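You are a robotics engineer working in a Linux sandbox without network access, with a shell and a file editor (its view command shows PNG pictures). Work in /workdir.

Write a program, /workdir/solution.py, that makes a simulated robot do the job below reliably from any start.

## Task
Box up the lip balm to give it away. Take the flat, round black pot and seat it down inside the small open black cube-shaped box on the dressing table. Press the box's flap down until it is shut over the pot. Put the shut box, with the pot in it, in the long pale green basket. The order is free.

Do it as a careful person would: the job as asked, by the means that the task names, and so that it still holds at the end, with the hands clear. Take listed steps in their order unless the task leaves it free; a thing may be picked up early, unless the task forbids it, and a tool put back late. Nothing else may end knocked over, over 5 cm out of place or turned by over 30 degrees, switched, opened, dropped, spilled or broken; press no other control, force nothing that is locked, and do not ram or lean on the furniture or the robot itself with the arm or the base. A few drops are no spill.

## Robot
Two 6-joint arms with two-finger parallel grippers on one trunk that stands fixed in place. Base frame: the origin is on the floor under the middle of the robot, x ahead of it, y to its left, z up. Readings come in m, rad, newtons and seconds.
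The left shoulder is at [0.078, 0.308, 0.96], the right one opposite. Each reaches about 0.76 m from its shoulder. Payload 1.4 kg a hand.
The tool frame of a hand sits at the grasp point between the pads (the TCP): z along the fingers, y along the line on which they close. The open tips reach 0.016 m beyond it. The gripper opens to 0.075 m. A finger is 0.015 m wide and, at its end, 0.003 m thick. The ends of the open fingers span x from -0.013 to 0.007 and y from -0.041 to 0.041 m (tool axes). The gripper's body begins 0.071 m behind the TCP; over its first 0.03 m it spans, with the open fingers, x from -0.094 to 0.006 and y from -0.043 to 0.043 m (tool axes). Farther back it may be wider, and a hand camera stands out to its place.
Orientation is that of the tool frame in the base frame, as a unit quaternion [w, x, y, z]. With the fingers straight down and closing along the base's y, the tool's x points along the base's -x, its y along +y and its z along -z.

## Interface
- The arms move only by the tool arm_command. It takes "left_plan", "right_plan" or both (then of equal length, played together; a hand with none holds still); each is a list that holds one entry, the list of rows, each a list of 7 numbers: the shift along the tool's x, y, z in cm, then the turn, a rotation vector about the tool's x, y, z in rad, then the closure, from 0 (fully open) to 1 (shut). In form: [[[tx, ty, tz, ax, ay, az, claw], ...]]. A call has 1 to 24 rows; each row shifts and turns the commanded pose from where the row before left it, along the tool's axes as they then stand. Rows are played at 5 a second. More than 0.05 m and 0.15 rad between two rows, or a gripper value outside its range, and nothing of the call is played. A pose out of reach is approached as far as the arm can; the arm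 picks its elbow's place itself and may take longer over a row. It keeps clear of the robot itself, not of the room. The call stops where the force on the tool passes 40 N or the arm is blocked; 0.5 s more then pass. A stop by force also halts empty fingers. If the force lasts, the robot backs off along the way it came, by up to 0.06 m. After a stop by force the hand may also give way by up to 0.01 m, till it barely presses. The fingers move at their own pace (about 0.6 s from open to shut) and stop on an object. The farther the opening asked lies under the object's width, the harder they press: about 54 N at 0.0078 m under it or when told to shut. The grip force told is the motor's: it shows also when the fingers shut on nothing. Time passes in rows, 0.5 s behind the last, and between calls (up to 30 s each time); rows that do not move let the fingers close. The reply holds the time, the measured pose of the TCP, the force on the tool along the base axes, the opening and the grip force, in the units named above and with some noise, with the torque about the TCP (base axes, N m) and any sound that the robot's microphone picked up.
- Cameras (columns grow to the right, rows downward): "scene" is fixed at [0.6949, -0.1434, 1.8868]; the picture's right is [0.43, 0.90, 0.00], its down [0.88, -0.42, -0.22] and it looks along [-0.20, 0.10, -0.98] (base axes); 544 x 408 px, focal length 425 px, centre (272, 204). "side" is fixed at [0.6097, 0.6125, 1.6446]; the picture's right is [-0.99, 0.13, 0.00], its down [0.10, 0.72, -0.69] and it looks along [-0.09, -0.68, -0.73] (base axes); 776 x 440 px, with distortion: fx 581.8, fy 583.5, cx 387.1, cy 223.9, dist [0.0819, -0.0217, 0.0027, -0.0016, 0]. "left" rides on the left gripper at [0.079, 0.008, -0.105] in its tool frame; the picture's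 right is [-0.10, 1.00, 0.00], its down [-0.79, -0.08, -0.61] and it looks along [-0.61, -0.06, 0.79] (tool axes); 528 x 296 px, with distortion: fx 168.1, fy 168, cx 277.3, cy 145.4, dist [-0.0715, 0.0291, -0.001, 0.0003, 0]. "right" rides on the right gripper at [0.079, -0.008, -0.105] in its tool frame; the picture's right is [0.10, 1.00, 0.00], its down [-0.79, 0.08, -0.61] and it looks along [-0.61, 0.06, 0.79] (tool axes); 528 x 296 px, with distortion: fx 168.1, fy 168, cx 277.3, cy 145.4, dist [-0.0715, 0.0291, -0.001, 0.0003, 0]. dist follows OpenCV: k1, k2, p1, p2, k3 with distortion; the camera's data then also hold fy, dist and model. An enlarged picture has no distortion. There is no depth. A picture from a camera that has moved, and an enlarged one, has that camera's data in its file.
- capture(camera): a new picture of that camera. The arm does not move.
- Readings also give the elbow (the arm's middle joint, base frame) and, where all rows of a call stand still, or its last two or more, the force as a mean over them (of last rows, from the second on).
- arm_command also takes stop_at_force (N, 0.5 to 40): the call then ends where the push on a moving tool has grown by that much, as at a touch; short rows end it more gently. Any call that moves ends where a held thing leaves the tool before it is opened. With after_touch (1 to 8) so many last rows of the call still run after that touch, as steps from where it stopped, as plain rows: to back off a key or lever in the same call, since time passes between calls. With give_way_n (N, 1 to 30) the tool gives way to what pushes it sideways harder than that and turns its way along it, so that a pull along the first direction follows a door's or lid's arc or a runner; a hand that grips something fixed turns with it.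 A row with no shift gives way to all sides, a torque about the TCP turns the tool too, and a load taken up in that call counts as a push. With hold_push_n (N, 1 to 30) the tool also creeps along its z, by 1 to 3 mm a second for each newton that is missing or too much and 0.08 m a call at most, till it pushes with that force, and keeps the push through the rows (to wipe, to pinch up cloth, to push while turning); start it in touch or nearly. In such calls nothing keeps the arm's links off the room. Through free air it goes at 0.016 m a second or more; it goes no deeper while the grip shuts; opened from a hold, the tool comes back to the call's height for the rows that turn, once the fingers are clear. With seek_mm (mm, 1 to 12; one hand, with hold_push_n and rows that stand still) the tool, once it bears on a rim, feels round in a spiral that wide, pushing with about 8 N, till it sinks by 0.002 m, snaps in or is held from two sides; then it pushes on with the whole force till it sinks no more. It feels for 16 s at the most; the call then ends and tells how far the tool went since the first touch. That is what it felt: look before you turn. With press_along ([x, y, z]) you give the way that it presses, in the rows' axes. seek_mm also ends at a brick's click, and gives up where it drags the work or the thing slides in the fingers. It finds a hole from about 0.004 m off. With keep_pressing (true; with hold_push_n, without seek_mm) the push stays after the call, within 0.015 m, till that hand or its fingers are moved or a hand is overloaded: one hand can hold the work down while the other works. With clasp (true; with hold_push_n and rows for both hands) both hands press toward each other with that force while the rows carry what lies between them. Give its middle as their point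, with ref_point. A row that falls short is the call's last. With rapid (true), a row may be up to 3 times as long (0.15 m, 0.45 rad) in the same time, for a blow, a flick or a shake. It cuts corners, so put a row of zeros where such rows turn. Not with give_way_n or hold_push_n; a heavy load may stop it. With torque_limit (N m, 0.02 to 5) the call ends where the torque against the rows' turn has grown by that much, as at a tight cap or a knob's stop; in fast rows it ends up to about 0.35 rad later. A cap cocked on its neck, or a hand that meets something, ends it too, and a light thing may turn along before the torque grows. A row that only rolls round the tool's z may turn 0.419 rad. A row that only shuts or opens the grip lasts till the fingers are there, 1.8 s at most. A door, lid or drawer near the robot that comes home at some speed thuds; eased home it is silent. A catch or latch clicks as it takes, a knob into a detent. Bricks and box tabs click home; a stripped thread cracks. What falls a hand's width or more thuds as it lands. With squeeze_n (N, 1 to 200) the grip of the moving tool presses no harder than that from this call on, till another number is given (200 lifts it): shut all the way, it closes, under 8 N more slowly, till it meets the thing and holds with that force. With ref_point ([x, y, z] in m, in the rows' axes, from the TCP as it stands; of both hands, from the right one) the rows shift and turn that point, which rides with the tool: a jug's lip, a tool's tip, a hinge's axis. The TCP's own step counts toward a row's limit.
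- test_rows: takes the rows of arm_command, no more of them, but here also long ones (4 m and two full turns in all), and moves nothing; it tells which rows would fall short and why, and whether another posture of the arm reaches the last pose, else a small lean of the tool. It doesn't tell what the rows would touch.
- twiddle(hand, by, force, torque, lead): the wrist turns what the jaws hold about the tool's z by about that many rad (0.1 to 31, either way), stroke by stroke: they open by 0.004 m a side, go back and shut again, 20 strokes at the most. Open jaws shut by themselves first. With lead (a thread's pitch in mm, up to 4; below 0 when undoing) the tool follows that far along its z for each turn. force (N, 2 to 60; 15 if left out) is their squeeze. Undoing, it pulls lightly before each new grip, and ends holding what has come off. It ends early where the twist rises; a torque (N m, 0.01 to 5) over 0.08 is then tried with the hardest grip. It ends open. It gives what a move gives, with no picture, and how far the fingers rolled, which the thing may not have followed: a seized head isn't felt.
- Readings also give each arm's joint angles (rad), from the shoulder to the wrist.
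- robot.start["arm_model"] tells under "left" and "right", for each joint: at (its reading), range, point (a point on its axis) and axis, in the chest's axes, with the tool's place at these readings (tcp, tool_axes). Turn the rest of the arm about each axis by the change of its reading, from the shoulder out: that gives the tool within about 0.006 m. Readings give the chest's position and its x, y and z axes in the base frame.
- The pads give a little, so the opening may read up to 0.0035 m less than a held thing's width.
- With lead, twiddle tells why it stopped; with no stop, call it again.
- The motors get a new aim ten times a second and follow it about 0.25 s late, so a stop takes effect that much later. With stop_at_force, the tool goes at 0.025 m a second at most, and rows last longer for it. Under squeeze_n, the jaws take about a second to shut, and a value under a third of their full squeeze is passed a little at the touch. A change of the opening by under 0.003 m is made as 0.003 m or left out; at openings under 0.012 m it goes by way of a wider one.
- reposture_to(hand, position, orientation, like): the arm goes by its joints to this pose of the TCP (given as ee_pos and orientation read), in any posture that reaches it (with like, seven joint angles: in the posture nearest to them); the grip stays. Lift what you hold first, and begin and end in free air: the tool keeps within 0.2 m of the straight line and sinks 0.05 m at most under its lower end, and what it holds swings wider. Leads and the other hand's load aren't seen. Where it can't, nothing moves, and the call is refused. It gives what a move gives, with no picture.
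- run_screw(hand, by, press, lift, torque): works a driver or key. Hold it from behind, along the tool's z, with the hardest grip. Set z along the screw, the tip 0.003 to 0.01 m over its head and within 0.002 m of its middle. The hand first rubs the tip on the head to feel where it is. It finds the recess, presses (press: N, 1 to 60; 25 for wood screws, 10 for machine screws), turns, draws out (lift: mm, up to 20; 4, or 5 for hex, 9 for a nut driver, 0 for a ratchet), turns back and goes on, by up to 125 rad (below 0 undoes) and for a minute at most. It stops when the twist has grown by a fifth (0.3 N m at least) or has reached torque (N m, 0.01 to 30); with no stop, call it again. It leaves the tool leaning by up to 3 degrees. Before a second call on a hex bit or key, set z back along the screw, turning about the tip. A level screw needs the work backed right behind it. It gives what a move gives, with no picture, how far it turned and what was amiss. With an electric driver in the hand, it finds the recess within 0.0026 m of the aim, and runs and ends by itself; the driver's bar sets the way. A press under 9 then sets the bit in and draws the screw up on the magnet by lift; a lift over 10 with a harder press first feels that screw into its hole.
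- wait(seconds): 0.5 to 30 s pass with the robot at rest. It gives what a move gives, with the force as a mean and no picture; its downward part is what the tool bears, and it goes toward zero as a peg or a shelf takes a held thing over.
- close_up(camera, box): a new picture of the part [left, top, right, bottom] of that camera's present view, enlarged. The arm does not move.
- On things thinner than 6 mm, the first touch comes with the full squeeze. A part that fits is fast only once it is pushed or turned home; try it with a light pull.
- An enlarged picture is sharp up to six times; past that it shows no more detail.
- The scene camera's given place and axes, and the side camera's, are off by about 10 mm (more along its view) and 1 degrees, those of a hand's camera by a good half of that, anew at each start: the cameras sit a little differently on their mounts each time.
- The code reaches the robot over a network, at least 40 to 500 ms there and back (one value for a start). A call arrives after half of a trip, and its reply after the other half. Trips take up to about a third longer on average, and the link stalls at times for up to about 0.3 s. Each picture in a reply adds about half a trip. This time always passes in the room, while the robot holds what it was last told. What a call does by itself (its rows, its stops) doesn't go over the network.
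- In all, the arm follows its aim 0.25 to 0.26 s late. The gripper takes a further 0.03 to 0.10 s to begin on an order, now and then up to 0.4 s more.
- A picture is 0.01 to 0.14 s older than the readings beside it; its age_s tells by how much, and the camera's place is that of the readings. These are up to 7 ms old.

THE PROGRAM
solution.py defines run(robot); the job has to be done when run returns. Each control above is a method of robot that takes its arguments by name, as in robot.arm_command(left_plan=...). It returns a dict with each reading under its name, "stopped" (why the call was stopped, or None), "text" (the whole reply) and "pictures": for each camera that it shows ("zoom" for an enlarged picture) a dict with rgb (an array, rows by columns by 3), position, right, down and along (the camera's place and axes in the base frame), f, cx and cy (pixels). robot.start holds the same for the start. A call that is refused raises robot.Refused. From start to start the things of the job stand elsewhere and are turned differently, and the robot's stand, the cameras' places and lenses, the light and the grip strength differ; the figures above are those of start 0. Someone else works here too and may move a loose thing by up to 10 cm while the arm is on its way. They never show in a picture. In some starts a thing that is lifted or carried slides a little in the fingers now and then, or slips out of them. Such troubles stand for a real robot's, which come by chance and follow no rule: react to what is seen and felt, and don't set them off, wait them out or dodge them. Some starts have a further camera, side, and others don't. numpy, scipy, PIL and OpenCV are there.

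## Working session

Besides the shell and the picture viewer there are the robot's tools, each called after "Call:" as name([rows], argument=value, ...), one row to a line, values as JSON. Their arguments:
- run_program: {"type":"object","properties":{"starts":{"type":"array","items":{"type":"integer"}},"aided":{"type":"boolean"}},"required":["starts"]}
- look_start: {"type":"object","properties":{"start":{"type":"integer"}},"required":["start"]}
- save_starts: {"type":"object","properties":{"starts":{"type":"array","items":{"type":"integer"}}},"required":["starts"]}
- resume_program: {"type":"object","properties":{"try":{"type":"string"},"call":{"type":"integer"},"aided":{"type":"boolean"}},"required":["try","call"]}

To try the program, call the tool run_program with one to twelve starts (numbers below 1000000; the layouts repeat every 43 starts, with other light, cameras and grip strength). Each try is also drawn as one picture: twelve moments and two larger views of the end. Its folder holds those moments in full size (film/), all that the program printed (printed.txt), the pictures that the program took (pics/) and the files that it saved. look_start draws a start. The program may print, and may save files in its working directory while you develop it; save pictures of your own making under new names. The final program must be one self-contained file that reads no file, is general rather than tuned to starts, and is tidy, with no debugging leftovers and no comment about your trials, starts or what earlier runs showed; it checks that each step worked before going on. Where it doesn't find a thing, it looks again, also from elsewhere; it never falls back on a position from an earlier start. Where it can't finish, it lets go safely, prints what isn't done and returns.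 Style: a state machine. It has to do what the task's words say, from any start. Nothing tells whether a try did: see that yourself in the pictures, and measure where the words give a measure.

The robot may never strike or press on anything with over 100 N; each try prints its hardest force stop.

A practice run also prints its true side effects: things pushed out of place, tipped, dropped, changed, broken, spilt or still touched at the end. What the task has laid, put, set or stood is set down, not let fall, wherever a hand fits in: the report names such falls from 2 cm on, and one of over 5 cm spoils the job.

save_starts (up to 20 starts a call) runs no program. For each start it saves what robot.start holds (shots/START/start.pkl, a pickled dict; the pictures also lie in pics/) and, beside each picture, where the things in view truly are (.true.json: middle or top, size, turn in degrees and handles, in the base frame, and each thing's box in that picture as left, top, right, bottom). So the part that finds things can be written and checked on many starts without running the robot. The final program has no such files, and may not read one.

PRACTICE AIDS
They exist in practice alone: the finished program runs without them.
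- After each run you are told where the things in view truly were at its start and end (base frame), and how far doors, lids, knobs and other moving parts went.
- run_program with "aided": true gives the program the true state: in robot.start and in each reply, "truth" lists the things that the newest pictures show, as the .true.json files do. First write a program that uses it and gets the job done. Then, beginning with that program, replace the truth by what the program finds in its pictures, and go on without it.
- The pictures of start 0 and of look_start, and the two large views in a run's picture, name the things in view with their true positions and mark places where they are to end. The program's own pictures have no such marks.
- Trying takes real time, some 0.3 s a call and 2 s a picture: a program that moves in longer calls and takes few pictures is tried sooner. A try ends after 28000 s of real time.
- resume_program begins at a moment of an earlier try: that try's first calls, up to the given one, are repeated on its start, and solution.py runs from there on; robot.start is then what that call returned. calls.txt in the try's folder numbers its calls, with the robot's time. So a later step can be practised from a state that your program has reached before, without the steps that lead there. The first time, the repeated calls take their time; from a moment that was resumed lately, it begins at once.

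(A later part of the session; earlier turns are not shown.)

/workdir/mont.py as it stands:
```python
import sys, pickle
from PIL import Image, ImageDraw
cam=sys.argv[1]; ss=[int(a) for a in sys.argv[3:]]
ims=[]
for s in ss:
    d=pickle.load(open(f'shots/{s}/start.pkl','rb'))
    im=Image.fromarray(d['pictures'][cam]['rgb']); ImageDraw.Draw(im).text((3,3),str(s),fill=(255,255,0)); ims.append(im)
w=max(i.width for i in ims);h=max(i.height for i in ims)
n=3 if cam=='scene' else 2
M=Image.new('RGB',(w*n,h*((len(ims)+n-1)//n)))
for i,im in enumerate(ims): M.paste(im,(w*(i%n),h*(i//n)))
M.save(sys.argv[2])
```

View /workdir/v/a.png

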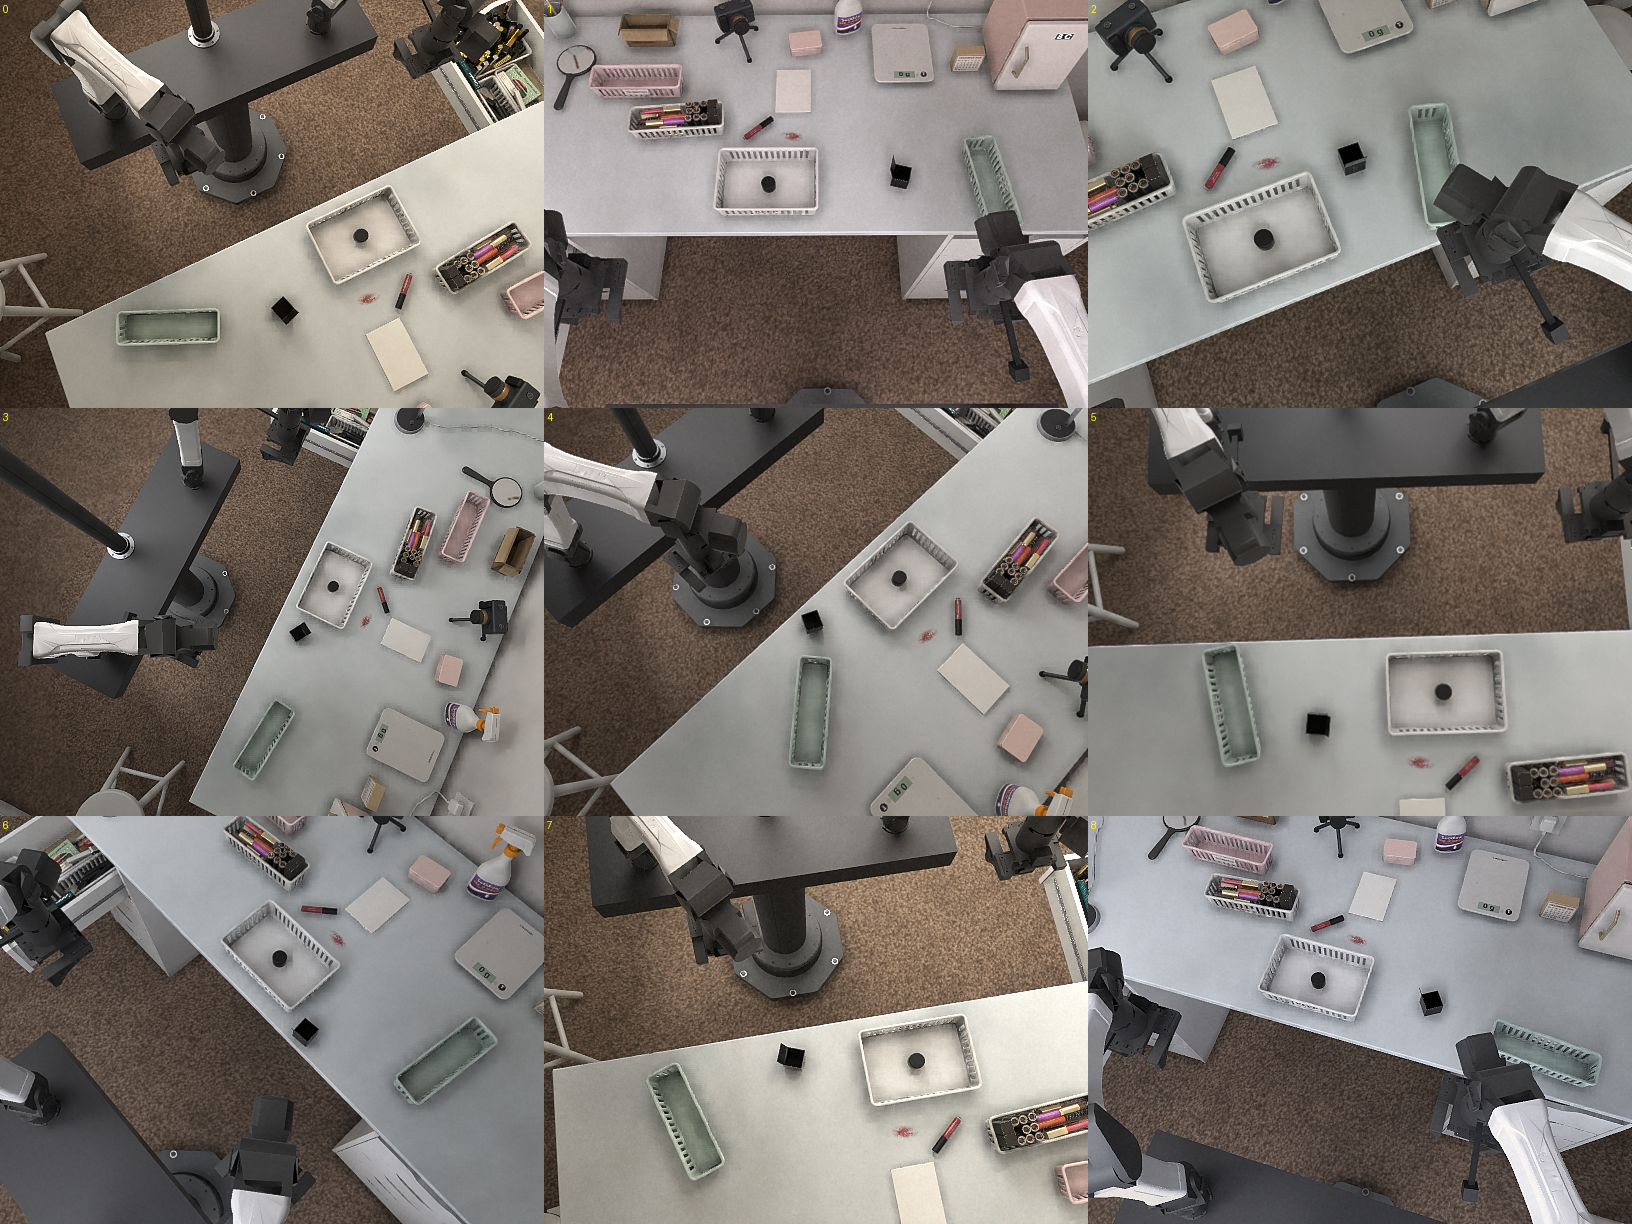

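```bash
cd /workdir; python3 mont.py scene v/b.png 12 17 20 22 24 26 28 29 30; python3 mont.py side v/c.png 1 2 3 4 12 17 ; python3 - <<'E'
import pickle,glob,numpy as np
for s in range(32):
    d=pickle.load(open(f'shots/{s}/start.pkl','rb'))
    P=d['pictures']
    print(s,[(c,round(P[c]['f']),P[c]['rgb'].shape[:2]) for c in P],np.round(P['side']['position'],2),d['left_ee_pos'],d['right_ee_pos'],d['chest position'])
E
```

```text
0 [('scene', 425, (408, 544)), ('right', 168, (296, 528)), ('left', 168, (296, 528)), ('side', 582, (440, 776))] [0.61 0.61 1.64] [0.2841, 0.4273, 0.9779] [0.2885, -0.168, 0.9817] [-0.0001, 0.0001, 0.96]
1 [('scene', 459, (408, 544)), ('right', 168, (296, 528)), ('left', 168, (296, 528)), ('side', 535, (440, 776))] [ 0.24 -0.74  1.5 ] [0.296, 0.4111, 1.0012] [0.2957, -0.2596, 0.9816] [-0.0, -0.0001, 0.9601]
2 [('scene', 560, (408, 544)), ('right', 168, (296, 528)), ('left', 168, (296, 528)), ('side', 563, (440, 776))] [ 0.32 -0.64  1.36] [0.2635, 0.4595, 1.0273] [0.3172, -0.1055, 0.9822] [0.0001, 0.0, 0.9601]
3 [('scene', 335, (408, 544)), ('right', 168, (296, 528)), ('left', 168, (296, 528)), ('side', 573, (440, 776))] [0.68 0.62 1.65] [0.265, 0.4576, 0.9805] [0.295, -0.1533, 1.007] [-0.0001, -0.0, 0.96]
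4 [('scene', 425, (408, 544)), ('right', 168, (296, 528)), ('left', 168, (296, 528)), ('side', 585, (440, 776))] [0.21 0.54 1.7 ] [0.2567, 0.4721, 0.9782] [0.3196, -0.1, 0.9824] [-0.0001, -0.0001, 0.9598]
5 [('scene', 485, (408, 544)), ('right', 168, (296, 528)), ('left', 168, (296, 528)), ('side', 460, (440, 776))] [ 0.62 -0.64  1.53] [0.2762, 0.4425, 0.9791] [0.2894, -0.1649, 1.0179] [0.0002, 0.0, 0.9599]
6 [('scene', 465, (408, 544)), ('right', 168, (296, 528)), ('left', 168, (296, 528)), ('side', 585, (440, 776))] [ 1.07 -0.8   1.72] [0.247, 0.4802, 0.9806] [0.2544, -0.0972, 1.0036] [0.0001, -0.0, 0.96]
7 [('scene', 474, (408, 544)), ('right', 168, (296, 528)), ('left', 168, (296, 528)), ('side', 544, (440, 776))] [0.67 0.62 1.69] [0.2691, 0.4514, 1.0182] [0.3126, -0.1148, 0.982] [-0.0001, -0.0, 0.9598]
8 [('scene', 470, (408, 544)), ('right', 168, (296, 528)), ('left', 168, (296, 528)), ('side', 549, (440, 776))] [0.92 0.38 1.68] [0.2717, 0.455, 0.983] [0.2955, -0.153, 0.9815] [0.0001, -0.0001, 0.9599]
9 [('scene', 497, (408, 544)), ('right', 168, (296, 528)), ('left', 168, (296, 528)), ('side', 585, (440, 776))] [1.02 0.61 1.51] [0.276, 0.4459, 0.9809] [0.2975, -0.1505, 0.9816] [0.0001, -0.0001, 0.9602]
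10 [('scene', 476, (408, 544)), ('right', 168, (296, 528)), ('left', 168, (296, 528)), ('side', 585, (440, 776))] [1.05 0.74 1.89] [0.2703, 0.456, 0.98] [0.2499, -0.1062, 1.0315] [-0.0, 0.0001, 0.9599]
11 [('scene', 560, (408, 544)), ('right', 168, (296, 528)), ('left', 168, (296, 528)), ('side', 585, (440, 776))] [0.22 0.62 1.65] [0.2545, 0.4733, 1.0158] [0.3079, -0.1281, 0.9824] [-0.0002, 0.0001, 0.9598]
12 [('scene', 479, (408, 544)), ('right', 168, (296, 528)), ('left', 168, (296, 528)), ('side', 585, (440, 776))] [1.06 0.51 1.46] [0.2808, 0.4355, 0.9806] [0.2903, -0.1639, 1.0181] [-0.0001, -0.0001, 0.96]
13 [('scene', 535, (408, 544)), ('right', 168, (296, 528)), ('left', 168, (296, 528)), ('side', 585, (440, 776))] [0.44 0.82 1.43] [0.26, 0.4666, 0.9799] [0.3038, -0.1354, 0.9819] [0.0001, 0.0002, 0.9599]
14 [('scene', 560, (408, 544)), ('right', 168, (296, 528)), ('left', 168, (296, 528)), ('side', 585, (440, 776))] [0.27 1.11 1.7 ] [0.2513, 0.482, 0.9803] [0.2604, -0.0834, 1.0149] [0.0, -0.0001, 0.96]
15 [('scene', 520, (408, 544)), ('right', 168, (296, 528)), ('left', 168, (296, 528)), ('side', 445, (440, 776))] [ 0.89 -0.64  1.4 ] [0.2694, 0.4519, 1.0268] [0.3077, -0.1278, 0.9819] [-0.0, 0.0002, 0.9601]
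16 [('scene', 560, (408, 544)), ('right', 168, (296, 528)), ('left', 168, (296, 528)), ('side', 415, (440, 776))] [ 0.93 -0.38  1.67] [0.2769, 0.4468, 0.979] [0.3392, -0.2007, 0.9817] [-0.0001, 0.0001, 0.96]
17 [('scene', 560, (408, 544)), ('right', 168, (296, 528)), ('left', 168, (296, 528)), ('side', 585, (440, 776))] [ 0.36 -0.91  1.69] [0.2775, 0.4376, 1.0009] [0.2892, -0.167, 0.9815] [0.0, 0.0002, 0.96]
18 [('scene', 488, (408, 544)), ('right', 168, (296, 528)), ('left', 168, (296, 528)), ('side', 585, (440, 776))] [1.01 0.64 1.55] [0.2765, 0.4448, 0.9801] [0.338, -0.2028, 0.982] [0.0001, -0.0001, 0.9602]
19 [('scene', 560, (408, 544)), ('right', 168, (296, 528)), ('left', 168, (296, 528)), ('side', 439, (440, 776))] [ 0.79 -0.51  1.55] [0.2613, 0.4675, 0.9806] [0.3064, -0.1256, 0.9814] [0.0, -0.0001, 0.9601]
20 [('scene', 560, (408, 544)), ('right', 168, (296, 528)), ('left', 168, (296, 528)), ('side', 438, (440, 776))] [ 0.96 -0.38  1.48] [0.2537, 0.475, 0.98] [0.2464, -0.1149, 1.0259] [0.0001, -0.0001, 0.9599]
21 [('scene', 475, (408, 544)), ('right', 168, (296, 528)), ('left', 168, (296, 528)), ('side', 585, (440, 776))] [1.02 0.71 1.43] [0.2788, 0.4391, 0.9799] [0.3256, -0.2229, 1.0083] [0.0001, -0.0001, 0.9601]
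22 [('scene', 509, (408, 544)), ('right', 168, (296, 528)), ('left', 168, (296, 528)), ('side', 424, (440, 776))] [ 0.8  -0.78  1.44] [0.276, 0.4397, 0.9783] [0.3263, -0.2212, 0.9818] [0.0001, -0.0, 0.96]
23 [('scene', 530, (408, 544)), ('right', 168, (296, 528)), ('left', 168, (296, 528)), ('side', 585, (440, 776))] [0.33 0.73 1.56] [0.2772, 0.4368, 0.9782] [0.3293, -0.2171, 0.9819] [-0.0, -0.0, 0.96]
24 [('scene', 363, (408, 544)), ('right', 168, (296, 528)), ('left', 168, (296, 528)), ('side', 585, (440, 776))] [0.68 0.81 1.52] [0.2768, 0.4419, 0.98] [0.2916, -0.1624, 0.9819] [-0.0002, -0.0001, 0.96]
25 [('scene', 462, (408, 544)), ('right', 168, (296, 528)), ('left', 168, (296, 528)), ('side', 393, (440, 776))] [ 0.85 -0.75  1.59] [0.284, 0.4377, 0.9805] [0.2905, -0.1632, 0.9818] [-0.0001, -0.0001, 0.9599]
26 [('scene', 403, (408, 544)), ('right', 168, (296, 528)), ('left', 168, (296, 528)), ('side', 585, (440, 776))] [0.85 0.76 1.48] [0.2596, 0.4671, 0.9808] [0.3101, -0.1231, 0.9818] [0.0001, 0.0, 0.9599]
27 [('scene', 522, (408, 544)), ('right', 168, (296, 528)), ('left', 168, (296, 528)), ('side', 585, (440, 776))] [1.11 0.23 1.64] [0.273, 0.4526, 0.9803] [0.2823, -0.1764, 1.0336] [0.0, 0.0001, 0.9598]
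28 [('scene', 560, (408, 544)), ('right', 168, (296, 528)), ('left', 168, (296, 528)), ('side', 552, (440, 776))] [ 0.11 -0.57  1.37] [0.2681, 0.4566, 0.9803] [0.2525, -0.1013, 1.0306] [0.0, -0.0002, 0.9599]
29 [('scene', 560, (408, 544)), ('right', 168, (296, 528)), ('left', 168, (296, 528)), ('side', 449, (440, 776))] [ 1.01 -0.33  1.65] [0.2786, 0.4397, 0.9789] [0.31, -0.1339, 0.9853] [-0.0, 0.0001, 0.9599]
30 [('scene', 512, (408, 544)), ('right', 168, (296, 528)), ('left', 168, (296, 528)), ('side', 585, (440, 776))] [0.97 1.02 1.56] [0.2595, 0.4647, 0.9811] [0.3043, -0.1346, 0.9821] [0.0001, -0.0002, 0.9601]
31 [('scene', 560, (408, 544)), ('right', 168, (296, 528)), ('left', 168, (296, 528)), ('side', 585, (440, 776))] [1.1  0.04 1.71] [0.2623, 0.4665, 1.026] [0.3, -0.1437, 0.9819] [0.0001, 0.0001, 0.96]
```

View /workdir/v/b.png

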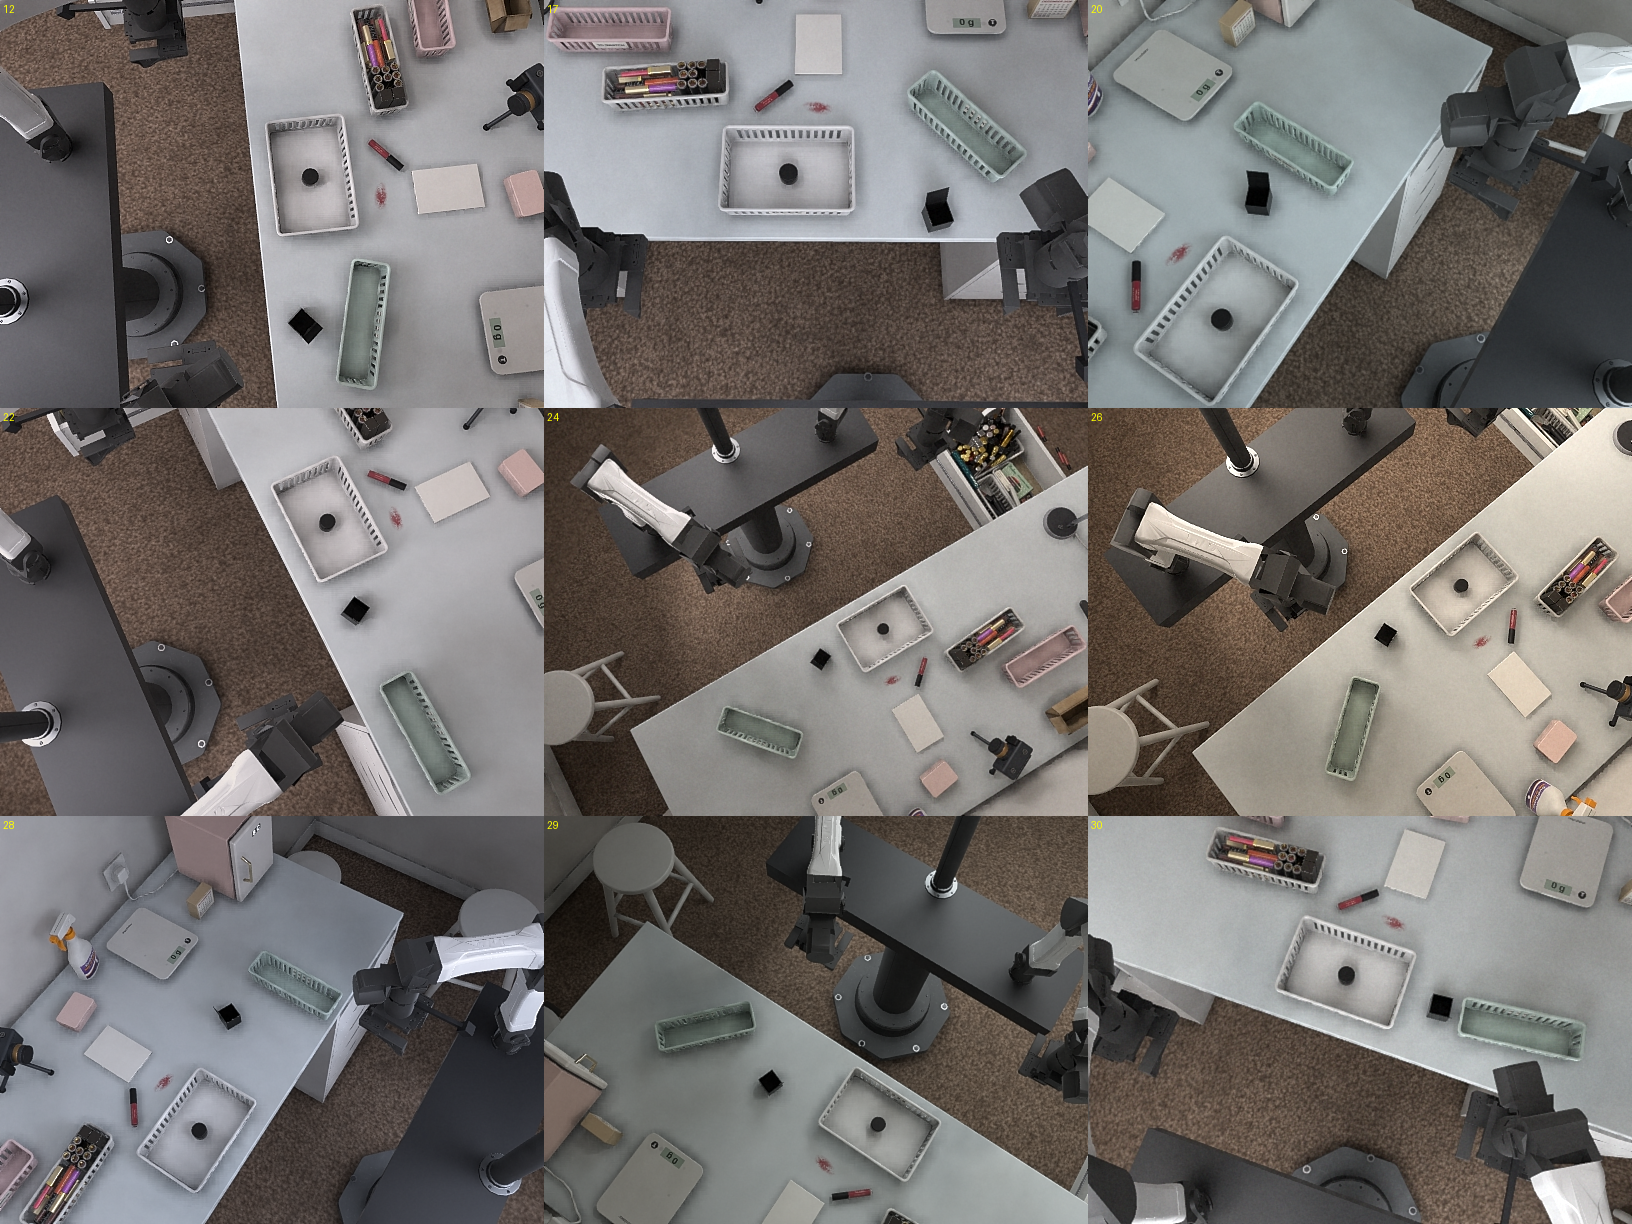

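View /workdir/v/c.png

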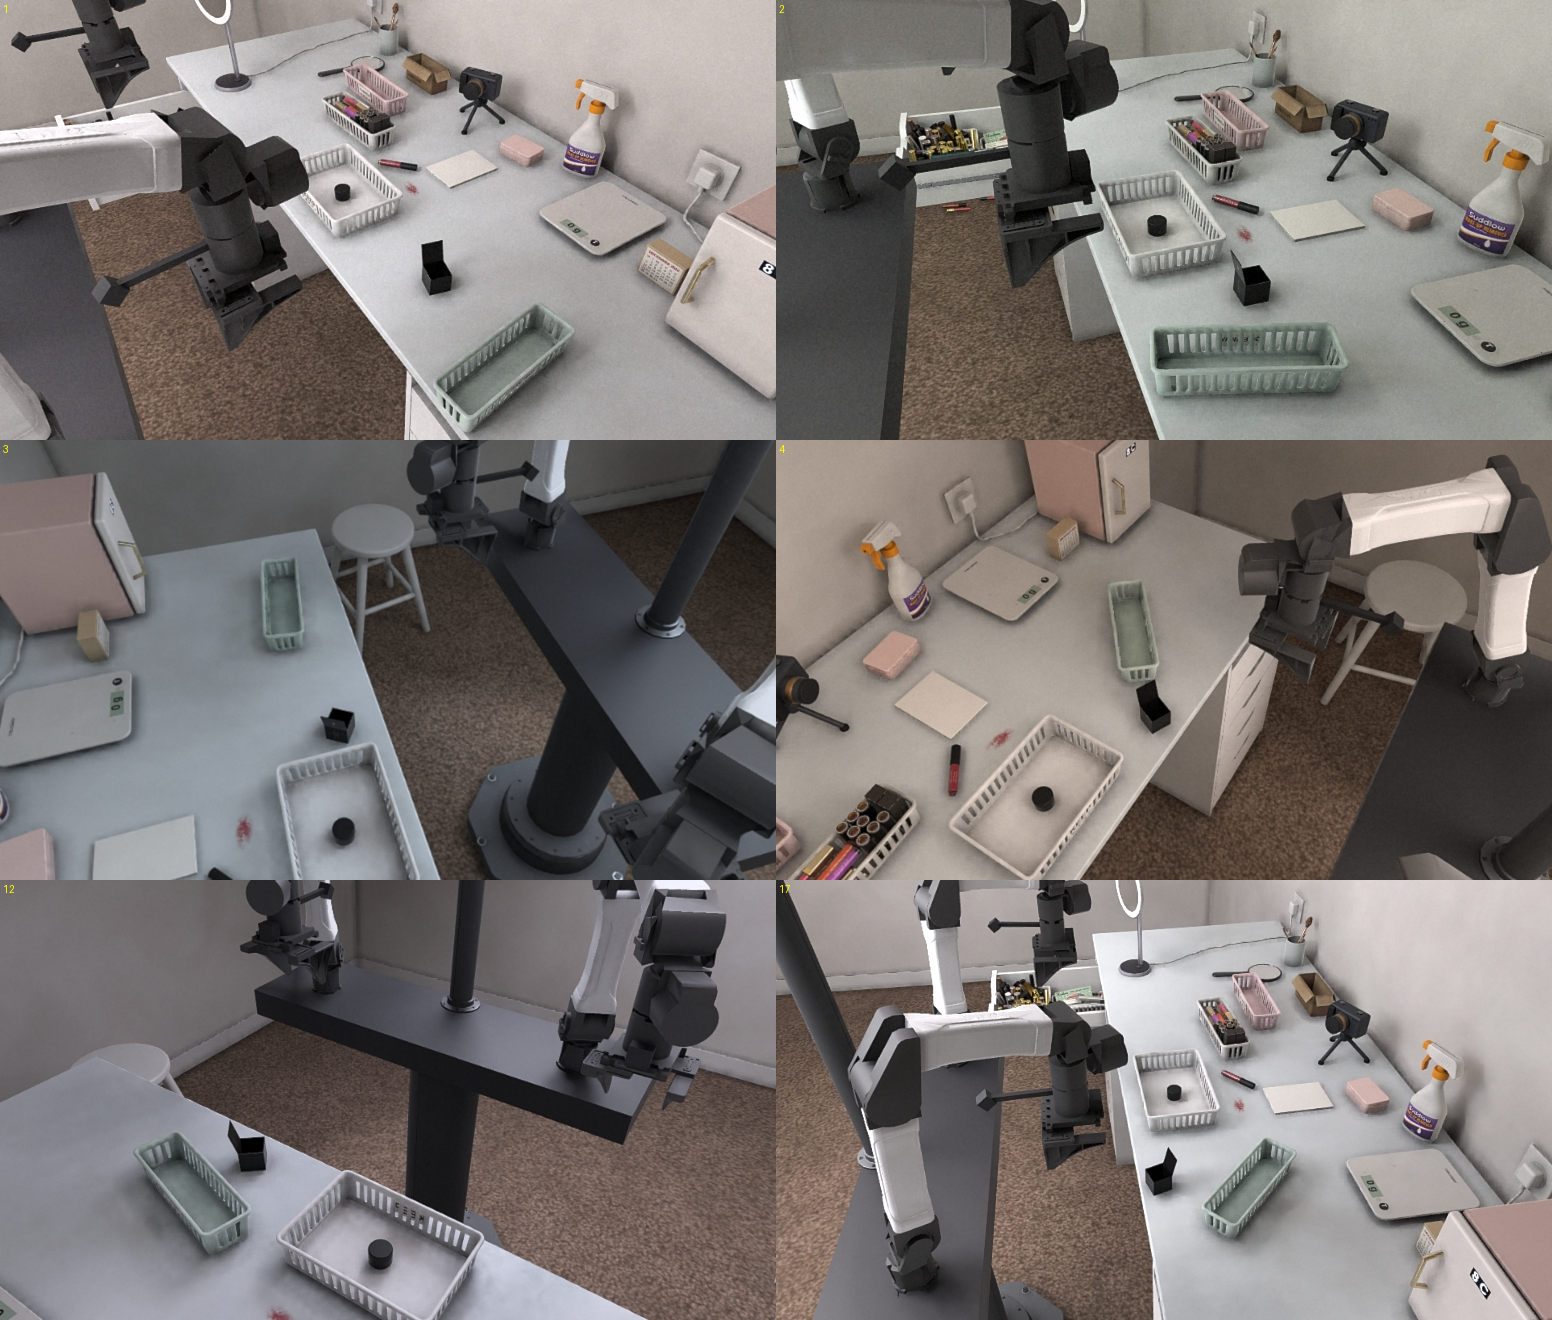

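```bash
cd /workdir; cat > kin.py <<'E'
import numpy as np, pickle
from scipy.spatial.transform import Rotation as Rot
def rotm(axis,a):
    x,y,z=axis; K=np.array([[0,-z,y],[z,0,-x],[-y,x,0]])
    return np.eye(3)+np.sin(a)*K+(1-np.cos(a))*K@K
class Kin:
    def __init__(s,start,hand):
        m=start['arm_model'][hand]; k=[0,1,3,4,5,6]
        s.at=np.array(m['at'])[k]; s.rng=np.array(m['range'])[k]
        s.pt=np.array(m['point'])[k]+np.array(start['chest position']); s.ax=np.array(m['axis'])[k]; s.ax/=np.linalg.norm(s.ax,axis=1)[:,None]
        s.tcp=np.array(m['tcp'])+np.array(start['chest position']); s.R0=Rot.from_matrix(np.array(m['tool_axes']).T).as_matrix()
    def fk(s,q,full=False):
        R=np.eye(3);t=np.zeros(3);P=[];A=[]
        for i in range(6):
            P.append(R@s.pt[i]+t);A.append(R@s.ax[i])
            Ri=rotm(s.ax[i],q[i]-s.at[i]); t=t+R@(s.pt[i]-Ri@s.pt[i]); R=R@Ri
        p=R@s.tcp+t
        if full: return p,R@s.R0,np.array(P),np.array(A)
        return p,R@s.R0
    def ik(s,p,R,q0=None,n=40,margin=0.0):
        q=s.at.copy() if q0 is None else q0.copy()
        for _ in range(n):
            pp,RR,P,A=s.fk(q,True)
            e=np.r_[p-pp,0.2*Rot.from_matrix(R@RR.T).as_rotvec()]
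            if np.linalg.norm(e)<2e-4: return q,np.linalg.norm(e)
            J=np.r_[np.cross(A,pp-P).T,0.2*A.T]
            dq=np.linalg.solve(J.T@J+1e-4*np.eye(6),J.T@e)
            q=np.clip(q+dq*min(1,0.4/np.abs(dq).max()),s.rng[:,0]+margin,s.rng[:,1]-margin)
        return q,np.linalg.norm(e)
def toolR(yaw,pitch,roll=0):
    # yaw: heading of -x_tool when fingers are down; pitch>0: fingers lean toward heading
    R0=np.diag([-1.,1,-1])
    return rotm([0,0,1],yaw)@rotm([0,1,0],-pitch)@rotm([1,0,0],roll)@R0
if __name__=='__main__':
    d=pickle.load(open('shots/0/start.pkl','rb'))
    for h in('left','right'):
        K=Kin(d,h)
        q=np.array([0,0,np.pi/2,np.pi/2,np.pi/2,0])
        p,R,P,A=K.fk(q,True); np.set_printoptions(precision=4,suppress=True); print(p,R,P,A,sep='\n')
    K=Kin(d,'right')
    for r in (0.48,0.52,0.56,0.6,0.64,0.68,0.72):
        print('r',r,' (rows: pitch, cols: yaw -180..180 step 10)')
        for pitch in range(-80,81,10):
            line=''
            for yaw in range(-180,181,10):
                best=1
                for q0 in ([0,1.2,2.6,0.8,1.57,0],[0,1.2,2.6,0.8,1.57,1.8],[0,1.2,2.6,0.8,1.57,-1.8]):
                    q,e=K.ik(np.array([0.06+r,-0.3,0.775]),toolR(np.radians(yaw),np.radians(pitch)),np.array(q0,float),n=25)
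                    best=min(best,e)
                    if best<1e-3: break
                line+='#' if best<1e-3 else '.'
            if '#' in line: print(f'{pitch:4d}',line)
E
time python3 kin.py
```

```text
[0.2809 0.3001 1.0437]
[[-1.      0.0001  0.0001]
 [ 0.0001  1.     -0.    ]
 [-0.0001 -0.     -1.    ]]
[[0.0599 0.3001 0.9191]
 [0.0799 0.3    0.96  ]
 [0.0799 0.3001 1.224 ]
 [0.3249 0.3    1.284 ]
 [0.3644 0.3001 1.21  ]
 [0.3249 0.3001 1.1747]]
[[ 0.      0.     -1.    ]
 [ 0.0001  1.      0.    ]
 [ 0.0001  1.     -0.    ]
 [ 0.0001  1.     -0.    ]
 [ 1.     -0.0001  0.    ]
 [-0.0001  0.      1.    ]]
[ 0.2808 -0.3     1.0437]
[[-1.      0.0001 -0.0001]
 [ 0.0001  1.     -0.0001]
 [ 0.0001 -0.0001 -1.    ]]
[[ 0.0599 -0.2999  0.9191]
 [ 0.0799 -0.2999  0.96  ]
 [ 0.0798 -0.2999  1.224 ]
 [ 0.3248 -0.2999  1.284 ]
 [ 0.3643 -0.2999  1.21  ]
 [ 0.3249 -0.3     1.1747]]
[[ 0.      0.      1.    ]
 [ 0.      1.      0.    ]
 [ 0.      1.     -0.    ]
 [ 0.      1.     -0.    ]
 [-1.      0.      0.0001]
 [-0.0001 -0.0001 -1.    ]]
r 0.48  (rows: pitch, cols: yaw -180..180 step 10)
 -80 .......#.....................#.......
 -70 ......###...................###......
 -60 ......###...................###......
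 -50 ......####.................####......
 -40 ......####.................####......
 -30 ......#####...............#####......
 -20 ......######.............######......
 -10 ......#######...........#######......
   0 ......#########################......
  10 .......#######################.......
  20 .......#######################.......
  30 .......#######################.......
  40 ........#####################........
  50 .........###################.........
  60 .........###################.........
  70 ..........#################..........
  80 ...........######...######...........
r 0.52  (rows: pitch, cols: yaw -180..180 step 10)
 -80 .......#.....................#.......
 -70 .......#.....................#.......
 -60 ......##.....................##......
 -50 ......###...................###......
 -40 ......###...................###......
 -30 ......###...................###......
 -20 ......####.................####......
 -10 ......####.................####......
   0 ......#####...............#####......
  10 .......#######################.......
  20 ........#####################........
  30 .........###################.........
  40 .........###################.........
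  50 ..........#################..........
  60 ..........#################..........
  70 ..........#################..........
  80 ...........###############...........
r 0.56  (rows: pitch, cols: yaw -180..180 step 10)
 -80 .......#.....................#.......
 -70 .......#.....................#.......
 -60 ......##.....................##......
 -50 ......##.....................##......
 -40 ......##.....................##......
 -30 ......##.....................##......
 -20 ......##.....................##......
 -10 ......#.......................#......
  20 .............###########.............
  30 ...........###############...........
  40 ...........###############...........
  50 ...........###############...........
  60 ...........###############...........
  70 ...........###############...........
  80 ...........###############...........
r 0.6  (rows: pitch, cols: yaw -180..180 step 10)
 -60 ......#.......................#......
 -50 ......#.......................#......
 -40 ......#.......................#......
 -30 ......#.......................#......
  30 ...............#######...............
  40 .............###########.............
  50 ............#############............
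  60 ............#############............
  70 ............#############............
  80 ...........###############...........
r 0.64  (rows: pitch, cols: yaw -180..180 step 10)
  40 ...............#######...............
  50 ..............#########..............
  60 .............###########.............
  70 ............#############............
  80 ............#############............
r 0.68  (rows: pitch, cols: yaw -180..180 step 10)
  50 ................#####................
  60 ..............#########..............
  70 ..............#########..............
  80 .............###########.............
r 0.72  (rows: pitch, cols: yaw -180..180 step 10)
  60 .................###.................
  70 ................#####................
  80 ...............#######...............
real	0m55.240s
user	0m55.173s
sys	0m0.049s
```

Call:
save_starts(starts=[32,33,34,35,36,37,38,39,40,41,42])

```text
shots/32: start.pkl, pics/000_scene.true.json, pics/000_right.true.json, pics/000_left.true.json, pics/000_side.true.json
shots/33: start.pkl, pics/000_scene.true.json, pics/000_right.true.json, pics/000_left.true.json, pics/000_side.true.json
shots/34: start.pkl, pics/000_scene.true.json, pics/000_right.true.json, pics/000_left.true.json, pics/000_side.true.json
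shots/35: start.pkl, pics/000_scene.true.json, pics/000_right.true.json, pics/000_left.true.json, pics/000_side.true.json
shots/36: start.pkl, pics/000_scene.true.json, pics/000_right.true.json, pics/000_left.true.json, pics/000_side.true.json
shots/37: start.pkl, pics/000_scene.true.json, pics/000_right.true.json, pics/000_left.true.json, pics/000_side.true.json
shots/38: start.pkl, pics/000_scene.true.json, pics/000_right.true.json, pics/000_left.true.json, pics/000_side.true.json
shots/39: start.pkl, pics/000_scene.true.json, pics/000_right.true.json, pics/000_left.true.json, pics/000_side.true.json
shots/40: start.pkl, pics/000_scene.true.json, pics/000_right.true.json, pics/000_left.true.json, pics/000_side.true.json
shots/41: start.pkl, pics/000_scene.true.json, pics/000_right.true.json, pics/000_left.true.json, pics/000_side.true.json
shots/42: start.pkl, pics/000_scene.true.json, pics/000_right.true.json, pics/000_left.true.json, pics/000_side.true.json
```

```bash
cd /workdir; cat > lay.py <<'E'
import pickle, json, numpy as np, glob, sys
L={}
for s in range(43):
    t=json.load(open(f'shots/{s}/pics/000_scene.true.json'))['things']
    T={x['name']:x for x in t}
    p=T['lip balm pot'];b=T['lip balm box'];g=T['give away basket']
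    gc=np.array(g.get('top',g.get('centre')))[:2]
    L[s]=dict(pot=np.array(p['centre']),box=np.array(b['centre']),yaw=b['yaw'],bask=gc,byaw=g['yaw'],flap=T['lip balm box flap'])
if __name__=='__main__':
  for s,l in L.items():
    Lb=np.array([.06,.3]);Rb=np.array([.06,-.3])
    u=np.array([np.cos(np.radians(l['byaw'])),np.sin(np.radians(l['byaw']))])
    rs=[np.linalg.norm(l['bask']+u*t-Rb) for t in np.linspace(-.08,.08,17)]
    k=np.argmin(rs); pt=l['bask']+u*np.linspace(-.08,.08,17)[k]
    az=np.degrees(np.arctan2(*(pt-Rb)[::-1]))
    azb=np.degrees(np.arctan2(*(l['box'][:2]-Rb)[::-1]))
    print(s,'pot',l['pot'][:2],'rL %.2f rR %.2f'%(np.linalg.norm(l['pot'][:2]-Lb),np.linalg.norm(l['pot'][:2]-Rb)),'| box',l['box'][:2],'rL %.2f rR %.2f'%(np.linalg.norm(l['box'][:2]-Lb),np.linalg.norm(l['box'][:2]-Rb)),'hinge rel %4.0f'%((l['yaw']+90-azb+180)%360-180),'| bask',l['bask'],'r %.2f rel %4.0f'%(min(rs),(l['byaw']-az+90)%180-90), 'edge dist %.2f'%(l['box'][0]-l['pot'][0]+.12))
E
python3 lay.py; python3 - <<'E'
import json
for s in (12,17):
  for x in json.load(open(f'/workdir/shots/{s}/pics/000_scene.true.json'))['things']:
    if 'slim' not in x['name']: print(x)
E
```

```text
0 pot [0.63 0.15] rL 0.59 rR 0.73 | box [ 0.71 -0.12] rL 0.77 rR 0.67 hinge rel    3 | bask [ 0.629 -0.395] r 0.56 rel   83 edge dist 0.20
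1 pot [0.68 0.15] rL 0.64 rR 0.77 | box [ 0.698 -0.189] rL 0.80 rR 0.65 hinge rel   65 | bask [ 0.671 -0.408] r 0.54 rel   19 edge dist 0.14
2 pot [0.58 0.2 ] rL 0.53 rR 0.72 | box [ 0.671 -0.015] rL 0.69 rR 0.67 hinge rel  154 | bask [ 0.59  -0.161] r 0.48 rel  -36 edge dist 0.21
3 pot [0.63 0.2 ] rL 0.58 rR 0.76 | box [0.589 0.   ] rL 0.61 rR 0.61 hinge rel   28 | bask [ 0.636 -0.353] r 0.58 rel  -90 edge dist 0.08
4 pot [0.63 0.25] rL 0.57 rR 0.79 | box [0.557 0.004] rL 0.58 rR 0.58 hinge rel  -55 | bask [ 0.714 -0.15 ] r 0.64 rel  -68 edge dist 0.05
5 pot [0.63 0.2 ] rL 0.58 rR 0.76 | box [ 0.69  -0.082] rL 0.74 rR 0.67 hinge rel   65 | bask [ 0.642 -0.265] r 0.50 rel   10 edge dist 0.18
6 pot [0.68 0.25] rL 0.62 rR 0.83 | box [0.591 0.067] rL 0.58 rR 0.65 hinge rel  150 | bask [ 0.773 -0.202] r 0.64 rel  -17 edge dist 0.03
7 pot [0.63 0.25] rL 0.57 rR 0.79 | box [ 0.577 -0.031] rL 0.61 rR 0.58 hinge rel -138 | bask [ 0.676 -0.291] r 0.54 rel   20 edge dist 0.07
8 pot [0.63 0.25] rL 0.57 rR 0.79 | box [ 0.648 -0.042] rL 0.68 rR 0.64 hinge rel   97 | bask [ 0.589 -0.322] r 0.53 rel   90 edge dist 0.14
9 pot [0.63 0.2 ] rL 0.58 rR 0.76 | box [ 0.666 -0.059] rL 0.70 rR 0.65 hinge rel  -30 | bask [ 0.665 -0.327] r 0.54 rel  -34 edge dist 0.16
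10 pot [0.58 0.2 ] rL 0.53 rR 0.72 | box [ 0.605 -0.037] rL 0.64 rR 0.61 hinge rel  150 | bask [ 0.658 -0.215] r 0.54 rel  -38 edge dist 0.15
11 pot [0.63 0.2 ] rL 0.58 rR 0.76 | box [0.541 0.032] rL 0.55 rR 0.58 hinge rel   77 | bask [ 0.732 -0.147] r 0.61 rel    1 edge dist 0.03
12 pot [0.58 0.2 ] rL 0.53 rR 0.72 | box [ 0.524 -0.109] rL 0.62 rR 0.50 hinge rel  -72 | bask [ 0.648 -0.121] r 0.58 rel   64 edge dist 0.06
13 pot [0.63 0.2 ] rL 0.58 rR 0.76 | box [0.554 0.003] rL 0.58 rR 0.58 hinge rel    7 | bask [ 0.573 -0.212] r 0.52 rel   90 edge dist 0.04
14 pot [0.63 0.25] rL 0.57 rR 0.79 | box [0.625 0.05 ] rL 0.62 rR 0.66 hinge rel   13 | bask [ 0.684 -0.161] r 0.56 rel   -6 edge dist 0.11
15 pot [0.58 0.2 ] rL 0.53 rR 0.72 | box [ 0.627 -0.034] rL 0.66 rR 0.63 hinge rel  140 | bask [ 0.555 -0.277] r 0.44 rel  -46 edge dist 0.17
16 pot [0.63 0.2 ] rL 0.58 rR 0.76 | box [ 0.564 -0.079] rL 0.63 rR 0.55 hinge rel  126 | bask [ 0.716 -0.226] r 0.63 rel   69 edge dist 0.05
17 pot [0.58 0.2 ] rL 0.53 rR 0.72 | box [ 0.493 -0.085] rL 0.58 rR 0.48 hinge rel  -10 | bask [ 0.676 -0.145] r 0.57 rel   33 edge dist 0.03
18 pot [0.68 0.2 ] rL 0.63 rR 0.80 | box [ 0.763 -0.089] rL 0.80 rR 0.73 hinge rel    1 | bask [ 0.738 -0.276] r 0.61 rel   30 edge dist 0.20
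19 pot [0.58 0.2 ] rL 0.53 rR 0.72 | box [0.675 0.012] rL 0.68 rR 0.69 hinge rel   90 | bask [ 0.597 -0.207] r 0.47 rel   18 edge dist 0.22
20 pot [0.58 0.25] rL 0.52 rR 0.76 | box [0.666 0.024] rL 0.67 rR 0.69 hinge rel  -91 | bask [ 0.673 -0.106] r 0.57 rel  -22 edge dist 0.21
21 pot [0.68 0.2 ] rL 0.63 rR 0.80 | box [ 0.637 -0.116] rL 0.71 rR 0.61 hinge rel -180 | bask [ 0.798 -0.186] r 0.74 rel   90 edge dist 0.08
22 pot [0.68 0.15] rL 0.64 rR 0.77 | box [ 0.642 -0.063] rL 0.69 rR 0.63 hinge rel -175 | bask [ 0.649 -0.355] r 0.59 rel   90 edge dist 0.08
23 pot [0.68 0.2 ] rL 0.63 rR 0.80 | box [ 0.646 -0.113] rL 0.72 rR 0.62 hinge rel  132 | bask [ 0.82 -0.22] r 0.72 rel  -56 edge dist 0.09
24 pot [0.68 0.15] rL 0.64 rR 0.77 | box [ 0.66  -0.064] rL 0.70 rR 0.64 hinge rel  -86 | bask [ 0.758 -0.336] r 0.64 rel   49 edge dist 0.10
25 pot [0.68 0.15] rL 0.64 rR 0.77 | box [ 0.623 -0.072] rL 0.67 rR 0.61 hinge rel   -8 | bask [ 0.739 -0.401] r 0.62 rel  -38 edge dist 0.06
26 pot [0.58 0.25] rL 0.52 rR 0.76 | box [0.548 0.002] rL 0.57 rR 0.57 hinge rel -105 | bask [ 0.677 -0.222] r 0.59 rel  -70 edge dist 0.09
27 pot [0.68 0.2 ] rL 0.63 rR 0.80 | box [ 0.705 -0.043] rL 0.73 rR 0.69 hinge rel -179 | bask [ 0.659 -0.271] r 0.52 rel   -4 edge dist 0.14
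28 pot [0.58 0.25] rL 0.52 rR 0.76 | box [ 0.69  -0.042] rL 0.72 rR 0.68 hinge rel   44 | bask [ 0.59  -0.206] r 0.46 rel  -13 edge dist 0.23
29 pot [0.58 0.2 ] rL 0.53 rR 0.72 | box [ 0.643 -0.083] rL 0.70 rR 0.62 hinge rel   51 | bask [ 0.62  -0.303] r 0.50 rel  -48 edge dist 0.18
30 pot [0.58 0.2 ] rL 0.53 rR 0.72 | box [ 0.578 -0.008] rL 0.60 rR 0.59 hinge rel  156 | bask [ 0.584 -0.176] r 0.54 rel  -90 edge dist 0.12
31 pot [0.63 0.2 ] rL 0.58 rR 0.76 | box [0.6   0.003] rL 0.62 rR 0.62 hinge rel   99 | bask [ 0.736 -0.198] r 0.63 rel  -53 edge dist 0.09
32 pot [0.58 0.2 ] rL 0.53 rR 0.72 | box [ 0.55 -0.12] rL 0.65 rR 0.52 hinge rel  163 | bask [ 0.681 -0.258] r 0.54 rel   12 edge dist 0.09
33 pot [0.63 0.2 ] rL 0.58 rR 0.76 | box [0.69  0.005] rL 0.70 rR 0.70 hinge rel -126 | bask [ 0.748 -0.278] r 0.62 rel  -27 edge dist 0.18
34 pot [0.58 0.15] rL 0.54 rR 0.69 | box [ 0.663 -0.158] rL 0.76 rR 0.62 hinge rel -150 | bask [ 0.583 -0.34 ] r 0.49 rel  -69 edge dist 0.20
35 pot [0.58 0.25] rL 0.52 rR 0.76 | box [0.572 0.075] rL 0.56 rR 0.63 hinge rel  -69 | bask [ 0.597 -0.119] r 0.49 rel    6 edge dist 0.11
36 pot [0.58 0.25] rL 0.52 rR 0.76 | box [ 0.542 -0.01 ] rL 0.57 rR 0.56 hinge rel  143 | bask [ 0.702 -0.191] r 0.57 rel  -14 edge dist 0.08
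37 pot [0.63 0.15] rL 0.59 rR 0.73 | box [ 0.528 -0.143] rL 0.64 rR 0.49 hinge rel  -73 | bask [ 0.719 -0.315] r 0.59 rel   24 edge dist 0.02
38 pot [0.63 0.15] rL 0.59 rR 0.73 | box [ 0.549 -0.182] rL 0.69 rR 0.50 hinge rel -166 | bask [ 0.755 -0.34 ] r 0.64 rel   53 edge dist 0.04
39 pot [0.58 0.15] rL 0.54 rR 0.69 | box [ 0.678 -0.05 ] rL 0.71 rR 0.67 hinge rel  132 | bask [ 0.695 -0.324] r 0.58 rel  -49 edge dist 0.22
40 pot [0.63 0.15] rL 0.59 rR 0.73 | box [ 0.582 -0.12 ] rL 0.67 rR 0.55 hinge rel  110 | bask [ 0.731 -0.191] r 0.67 rel   83 edge dist 0.07
41 pot [0.63 0.25] rL 0.57 rR 0.79 | box [0.609 0.004] rL 0.62 rR 0.63 hinge rel -171 | bask [ 0.643 -0.275] r 0.55 rel  -70 edge dist 0.10
42 pot [0.63 0.25] rL 0.57 rR 0.79 | box [ 0.708 -0.015] rL 0.72 rR 0.71 hinge rel  -25 | bask [ 0.648 -0.302] r 0.57 rel  -78 edge dist 0.20
{'name': 'lip balm pot', 'centre': [0.58, 0.2, 0.764], 'size': [0.037, 0.037, 0.023], 'yaw': -90.0, 'tilt': 0, 'foot_top_z': [0.752, 0.775]}
{'name': 'lip balm box', 'centre': [0.524, -0.109, 0.77], 'size': [0.043, 0.043, 0.04], 'yaw': -140.0, 'tilt': 0, 'foot_top_z': [0.75, 0.79], 'box': [287, 307, 317, 338]}
{'name': 'lip balm box flap', 'centre': [0.541, -0.129, 0.813], 'handles': [[0.545, -0.134, 0.834]], 'moves': 'turns', 'axis': [0.77, 0.64, 0.0], 'pivot': [0.538, -0.126, 0.792], 'now': 105.0, 'shut_open': [0.0, 170.0], 'box': [303, 323, 323, 345]}
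{'name': 'give away basket', 'top': [0.648, -0.121, 0.752], 'size': [0.233, 0.061], 'yaw': 74.0}
{'name': 'balm pot lid', 'centre': [0.58, 0.2, 0.774], 'size': [0.037, 0.037, 0.011], 'yaw': -90.0, 'tilt': 0, 'foot_top_z': [0.769, 0.779], 'box': [302, 168, 319, 185]}
{'name': 'give away basket', 'centre': [0.648, -0.121, 0.778], 'size': [0.255, 0.083, 0.056], 'yaw': 74.0, 'tilt': 0, 'foot_top_z': [0.75, 0.806], 'handles': [[0.614, -0.241, 0.804], [0.681, -0.001, 0.804]], 'box': [336, 258, 391, 390]}
{'name': 'keep basket', 'centre': [0.58, 0.2, 0.778], 'size': [0.256, 0.176, 0.056], 'yaw': -90.0, 'tilt': 0, 'foot_top_z': [0.75, 0.806], 'handles': [[0.58, 0.325, 0.804], [0.58, 0.075, 0.804]], 'box': [265, 113, 360, 237]}
{'name': 'lip balm pot', 'centre': [0.58, 0.2, 0.764], 'size': [0.037, 0.037, 0.023], 'yaw': -90.0, 'tilt': 0, 'foot_top_z': [0.752, 0.775], 'box': [236, 177, 254, 185]}
{'name': 'lip balm box', 'centre': [0.493, -0.085, 0.77], 'size': [0.043, 0.043, 0.04], 'yaw': -74.0, 'tilt': 0, 'foot_top_z': [0.75, 0.79], 'box': [377, 200, 410, 233]}
{'name': 'lip balm box flap', 'centre': [0.518, -0.078, 0.813], 'handles': [[0.524, -0.076, 0.834]], 'moves': 'turns', 'axis': [-0.27, 0.96, 0.0], 'pivot': [0.514, -0.079, 0.792], 'now': 105.0, 'shut_open': [0.0, 170.0], 'box': [381, 187, 406, 206]}
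{'name': 'give away basket', 'top': [0.676, -0.145, 0.752], 'size': [0.233, 0.061], 'yaw': 43.0}
{'name': 'give away basket', 'centre': [0.676, -0.145, 0.778], 'size': [0.255, 0.083, 0.056], 'yaw': 43.0, 'tilt': 0, 'foot_top_z': [0.75, 0.806], 'handles': [[0.585, -0.23, 0.804], [0.767, -0.06, 0.804]], 'box': [363, 69, 483, 182]}
{'name': 'balm pot lid', 'centre': [0.58, 0.2, 0.774], 'size': [0.037, 0.037, 0.011], 'yaw': -90.0, 'tilt': 0, 'foot_top_z': [0.769, 0.779], 'box': [235, 163, 254, 183]}
{'name': 'keep basket', 'centre': [0.58, 0.2, 0.778], 'size': [0.256, 0.176, 0.056], 'yaw': -90.0, 'tilt': 0, 'foot_top_z': [0.75, 0.806], 'handles': [[0.58, 0.325, 0.804], [0.58, 0.075, 0.804]], 'box': [174, 125, 312, 215]}
```

```bash
cd /workdir; cat > solution.py <<'E'
import numpy as np, time, os, pickle
from scipy.spatial.transform import Rotation as Rot
def proj(p,X):
    d=np.array(X)-p['position']; z=d@p['along']
    return p['cx']+p['f']*(d@p['right'])/z, p['cy']+p['f']*(d@p['down'])/z
def show(r):
    print(r['text']); print({k:(v if k not in('pictures','text','arm_model','truth') else '..') for k,v in r.items()}.keys())
    for c,p in r['pictures'].items(): print(c,{a:(b if a!='rgb' else b.shape) for a,b in p.items()})
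def run(robot):
    s=robot.start
    print(os.getcwd(), [a for a in dir(robot) if not a.startswith('_')])
    T={t['name']:t for t in s['truth']}
    for cam in('scene','side'):
        for n in('lip balm box','lip balm pot'):
            u,v=proj(s['pictures'][cam],np.array(T[n]['centre'])+[0,0,.01])
            r=robot.close_up(camera=cam,box=[int(u-40),int(v-30),int(u+40),int(v+30)]); show(r)
    r=robot.close_up(camera='right',box=[180,80,380,230]); show(r)
    r=robot.arm_command(right_plan=[[[-2,0,0,0,0,0,0]]*5]); show(r)
    r=robot.arm_command(right_plan=[[[0,0,0,0,0,0,0]]*2]); show(r)
    r=robot.arm_command(right_plan=[[[0,0,0,0,0,0,1]]*4]); show(r)
    r=robot.close_up(camera='right',box=[180,80,380,230]); show(r)
    r=robot.test_rows(right_plan=[[[-30,0,20,0,0,0,1]]]); print(r)
    r=robot.wait(seconds=1); show(r)
    r=robot.capture(camera='scene'); show(r)
E
```

```text
(no output)
```

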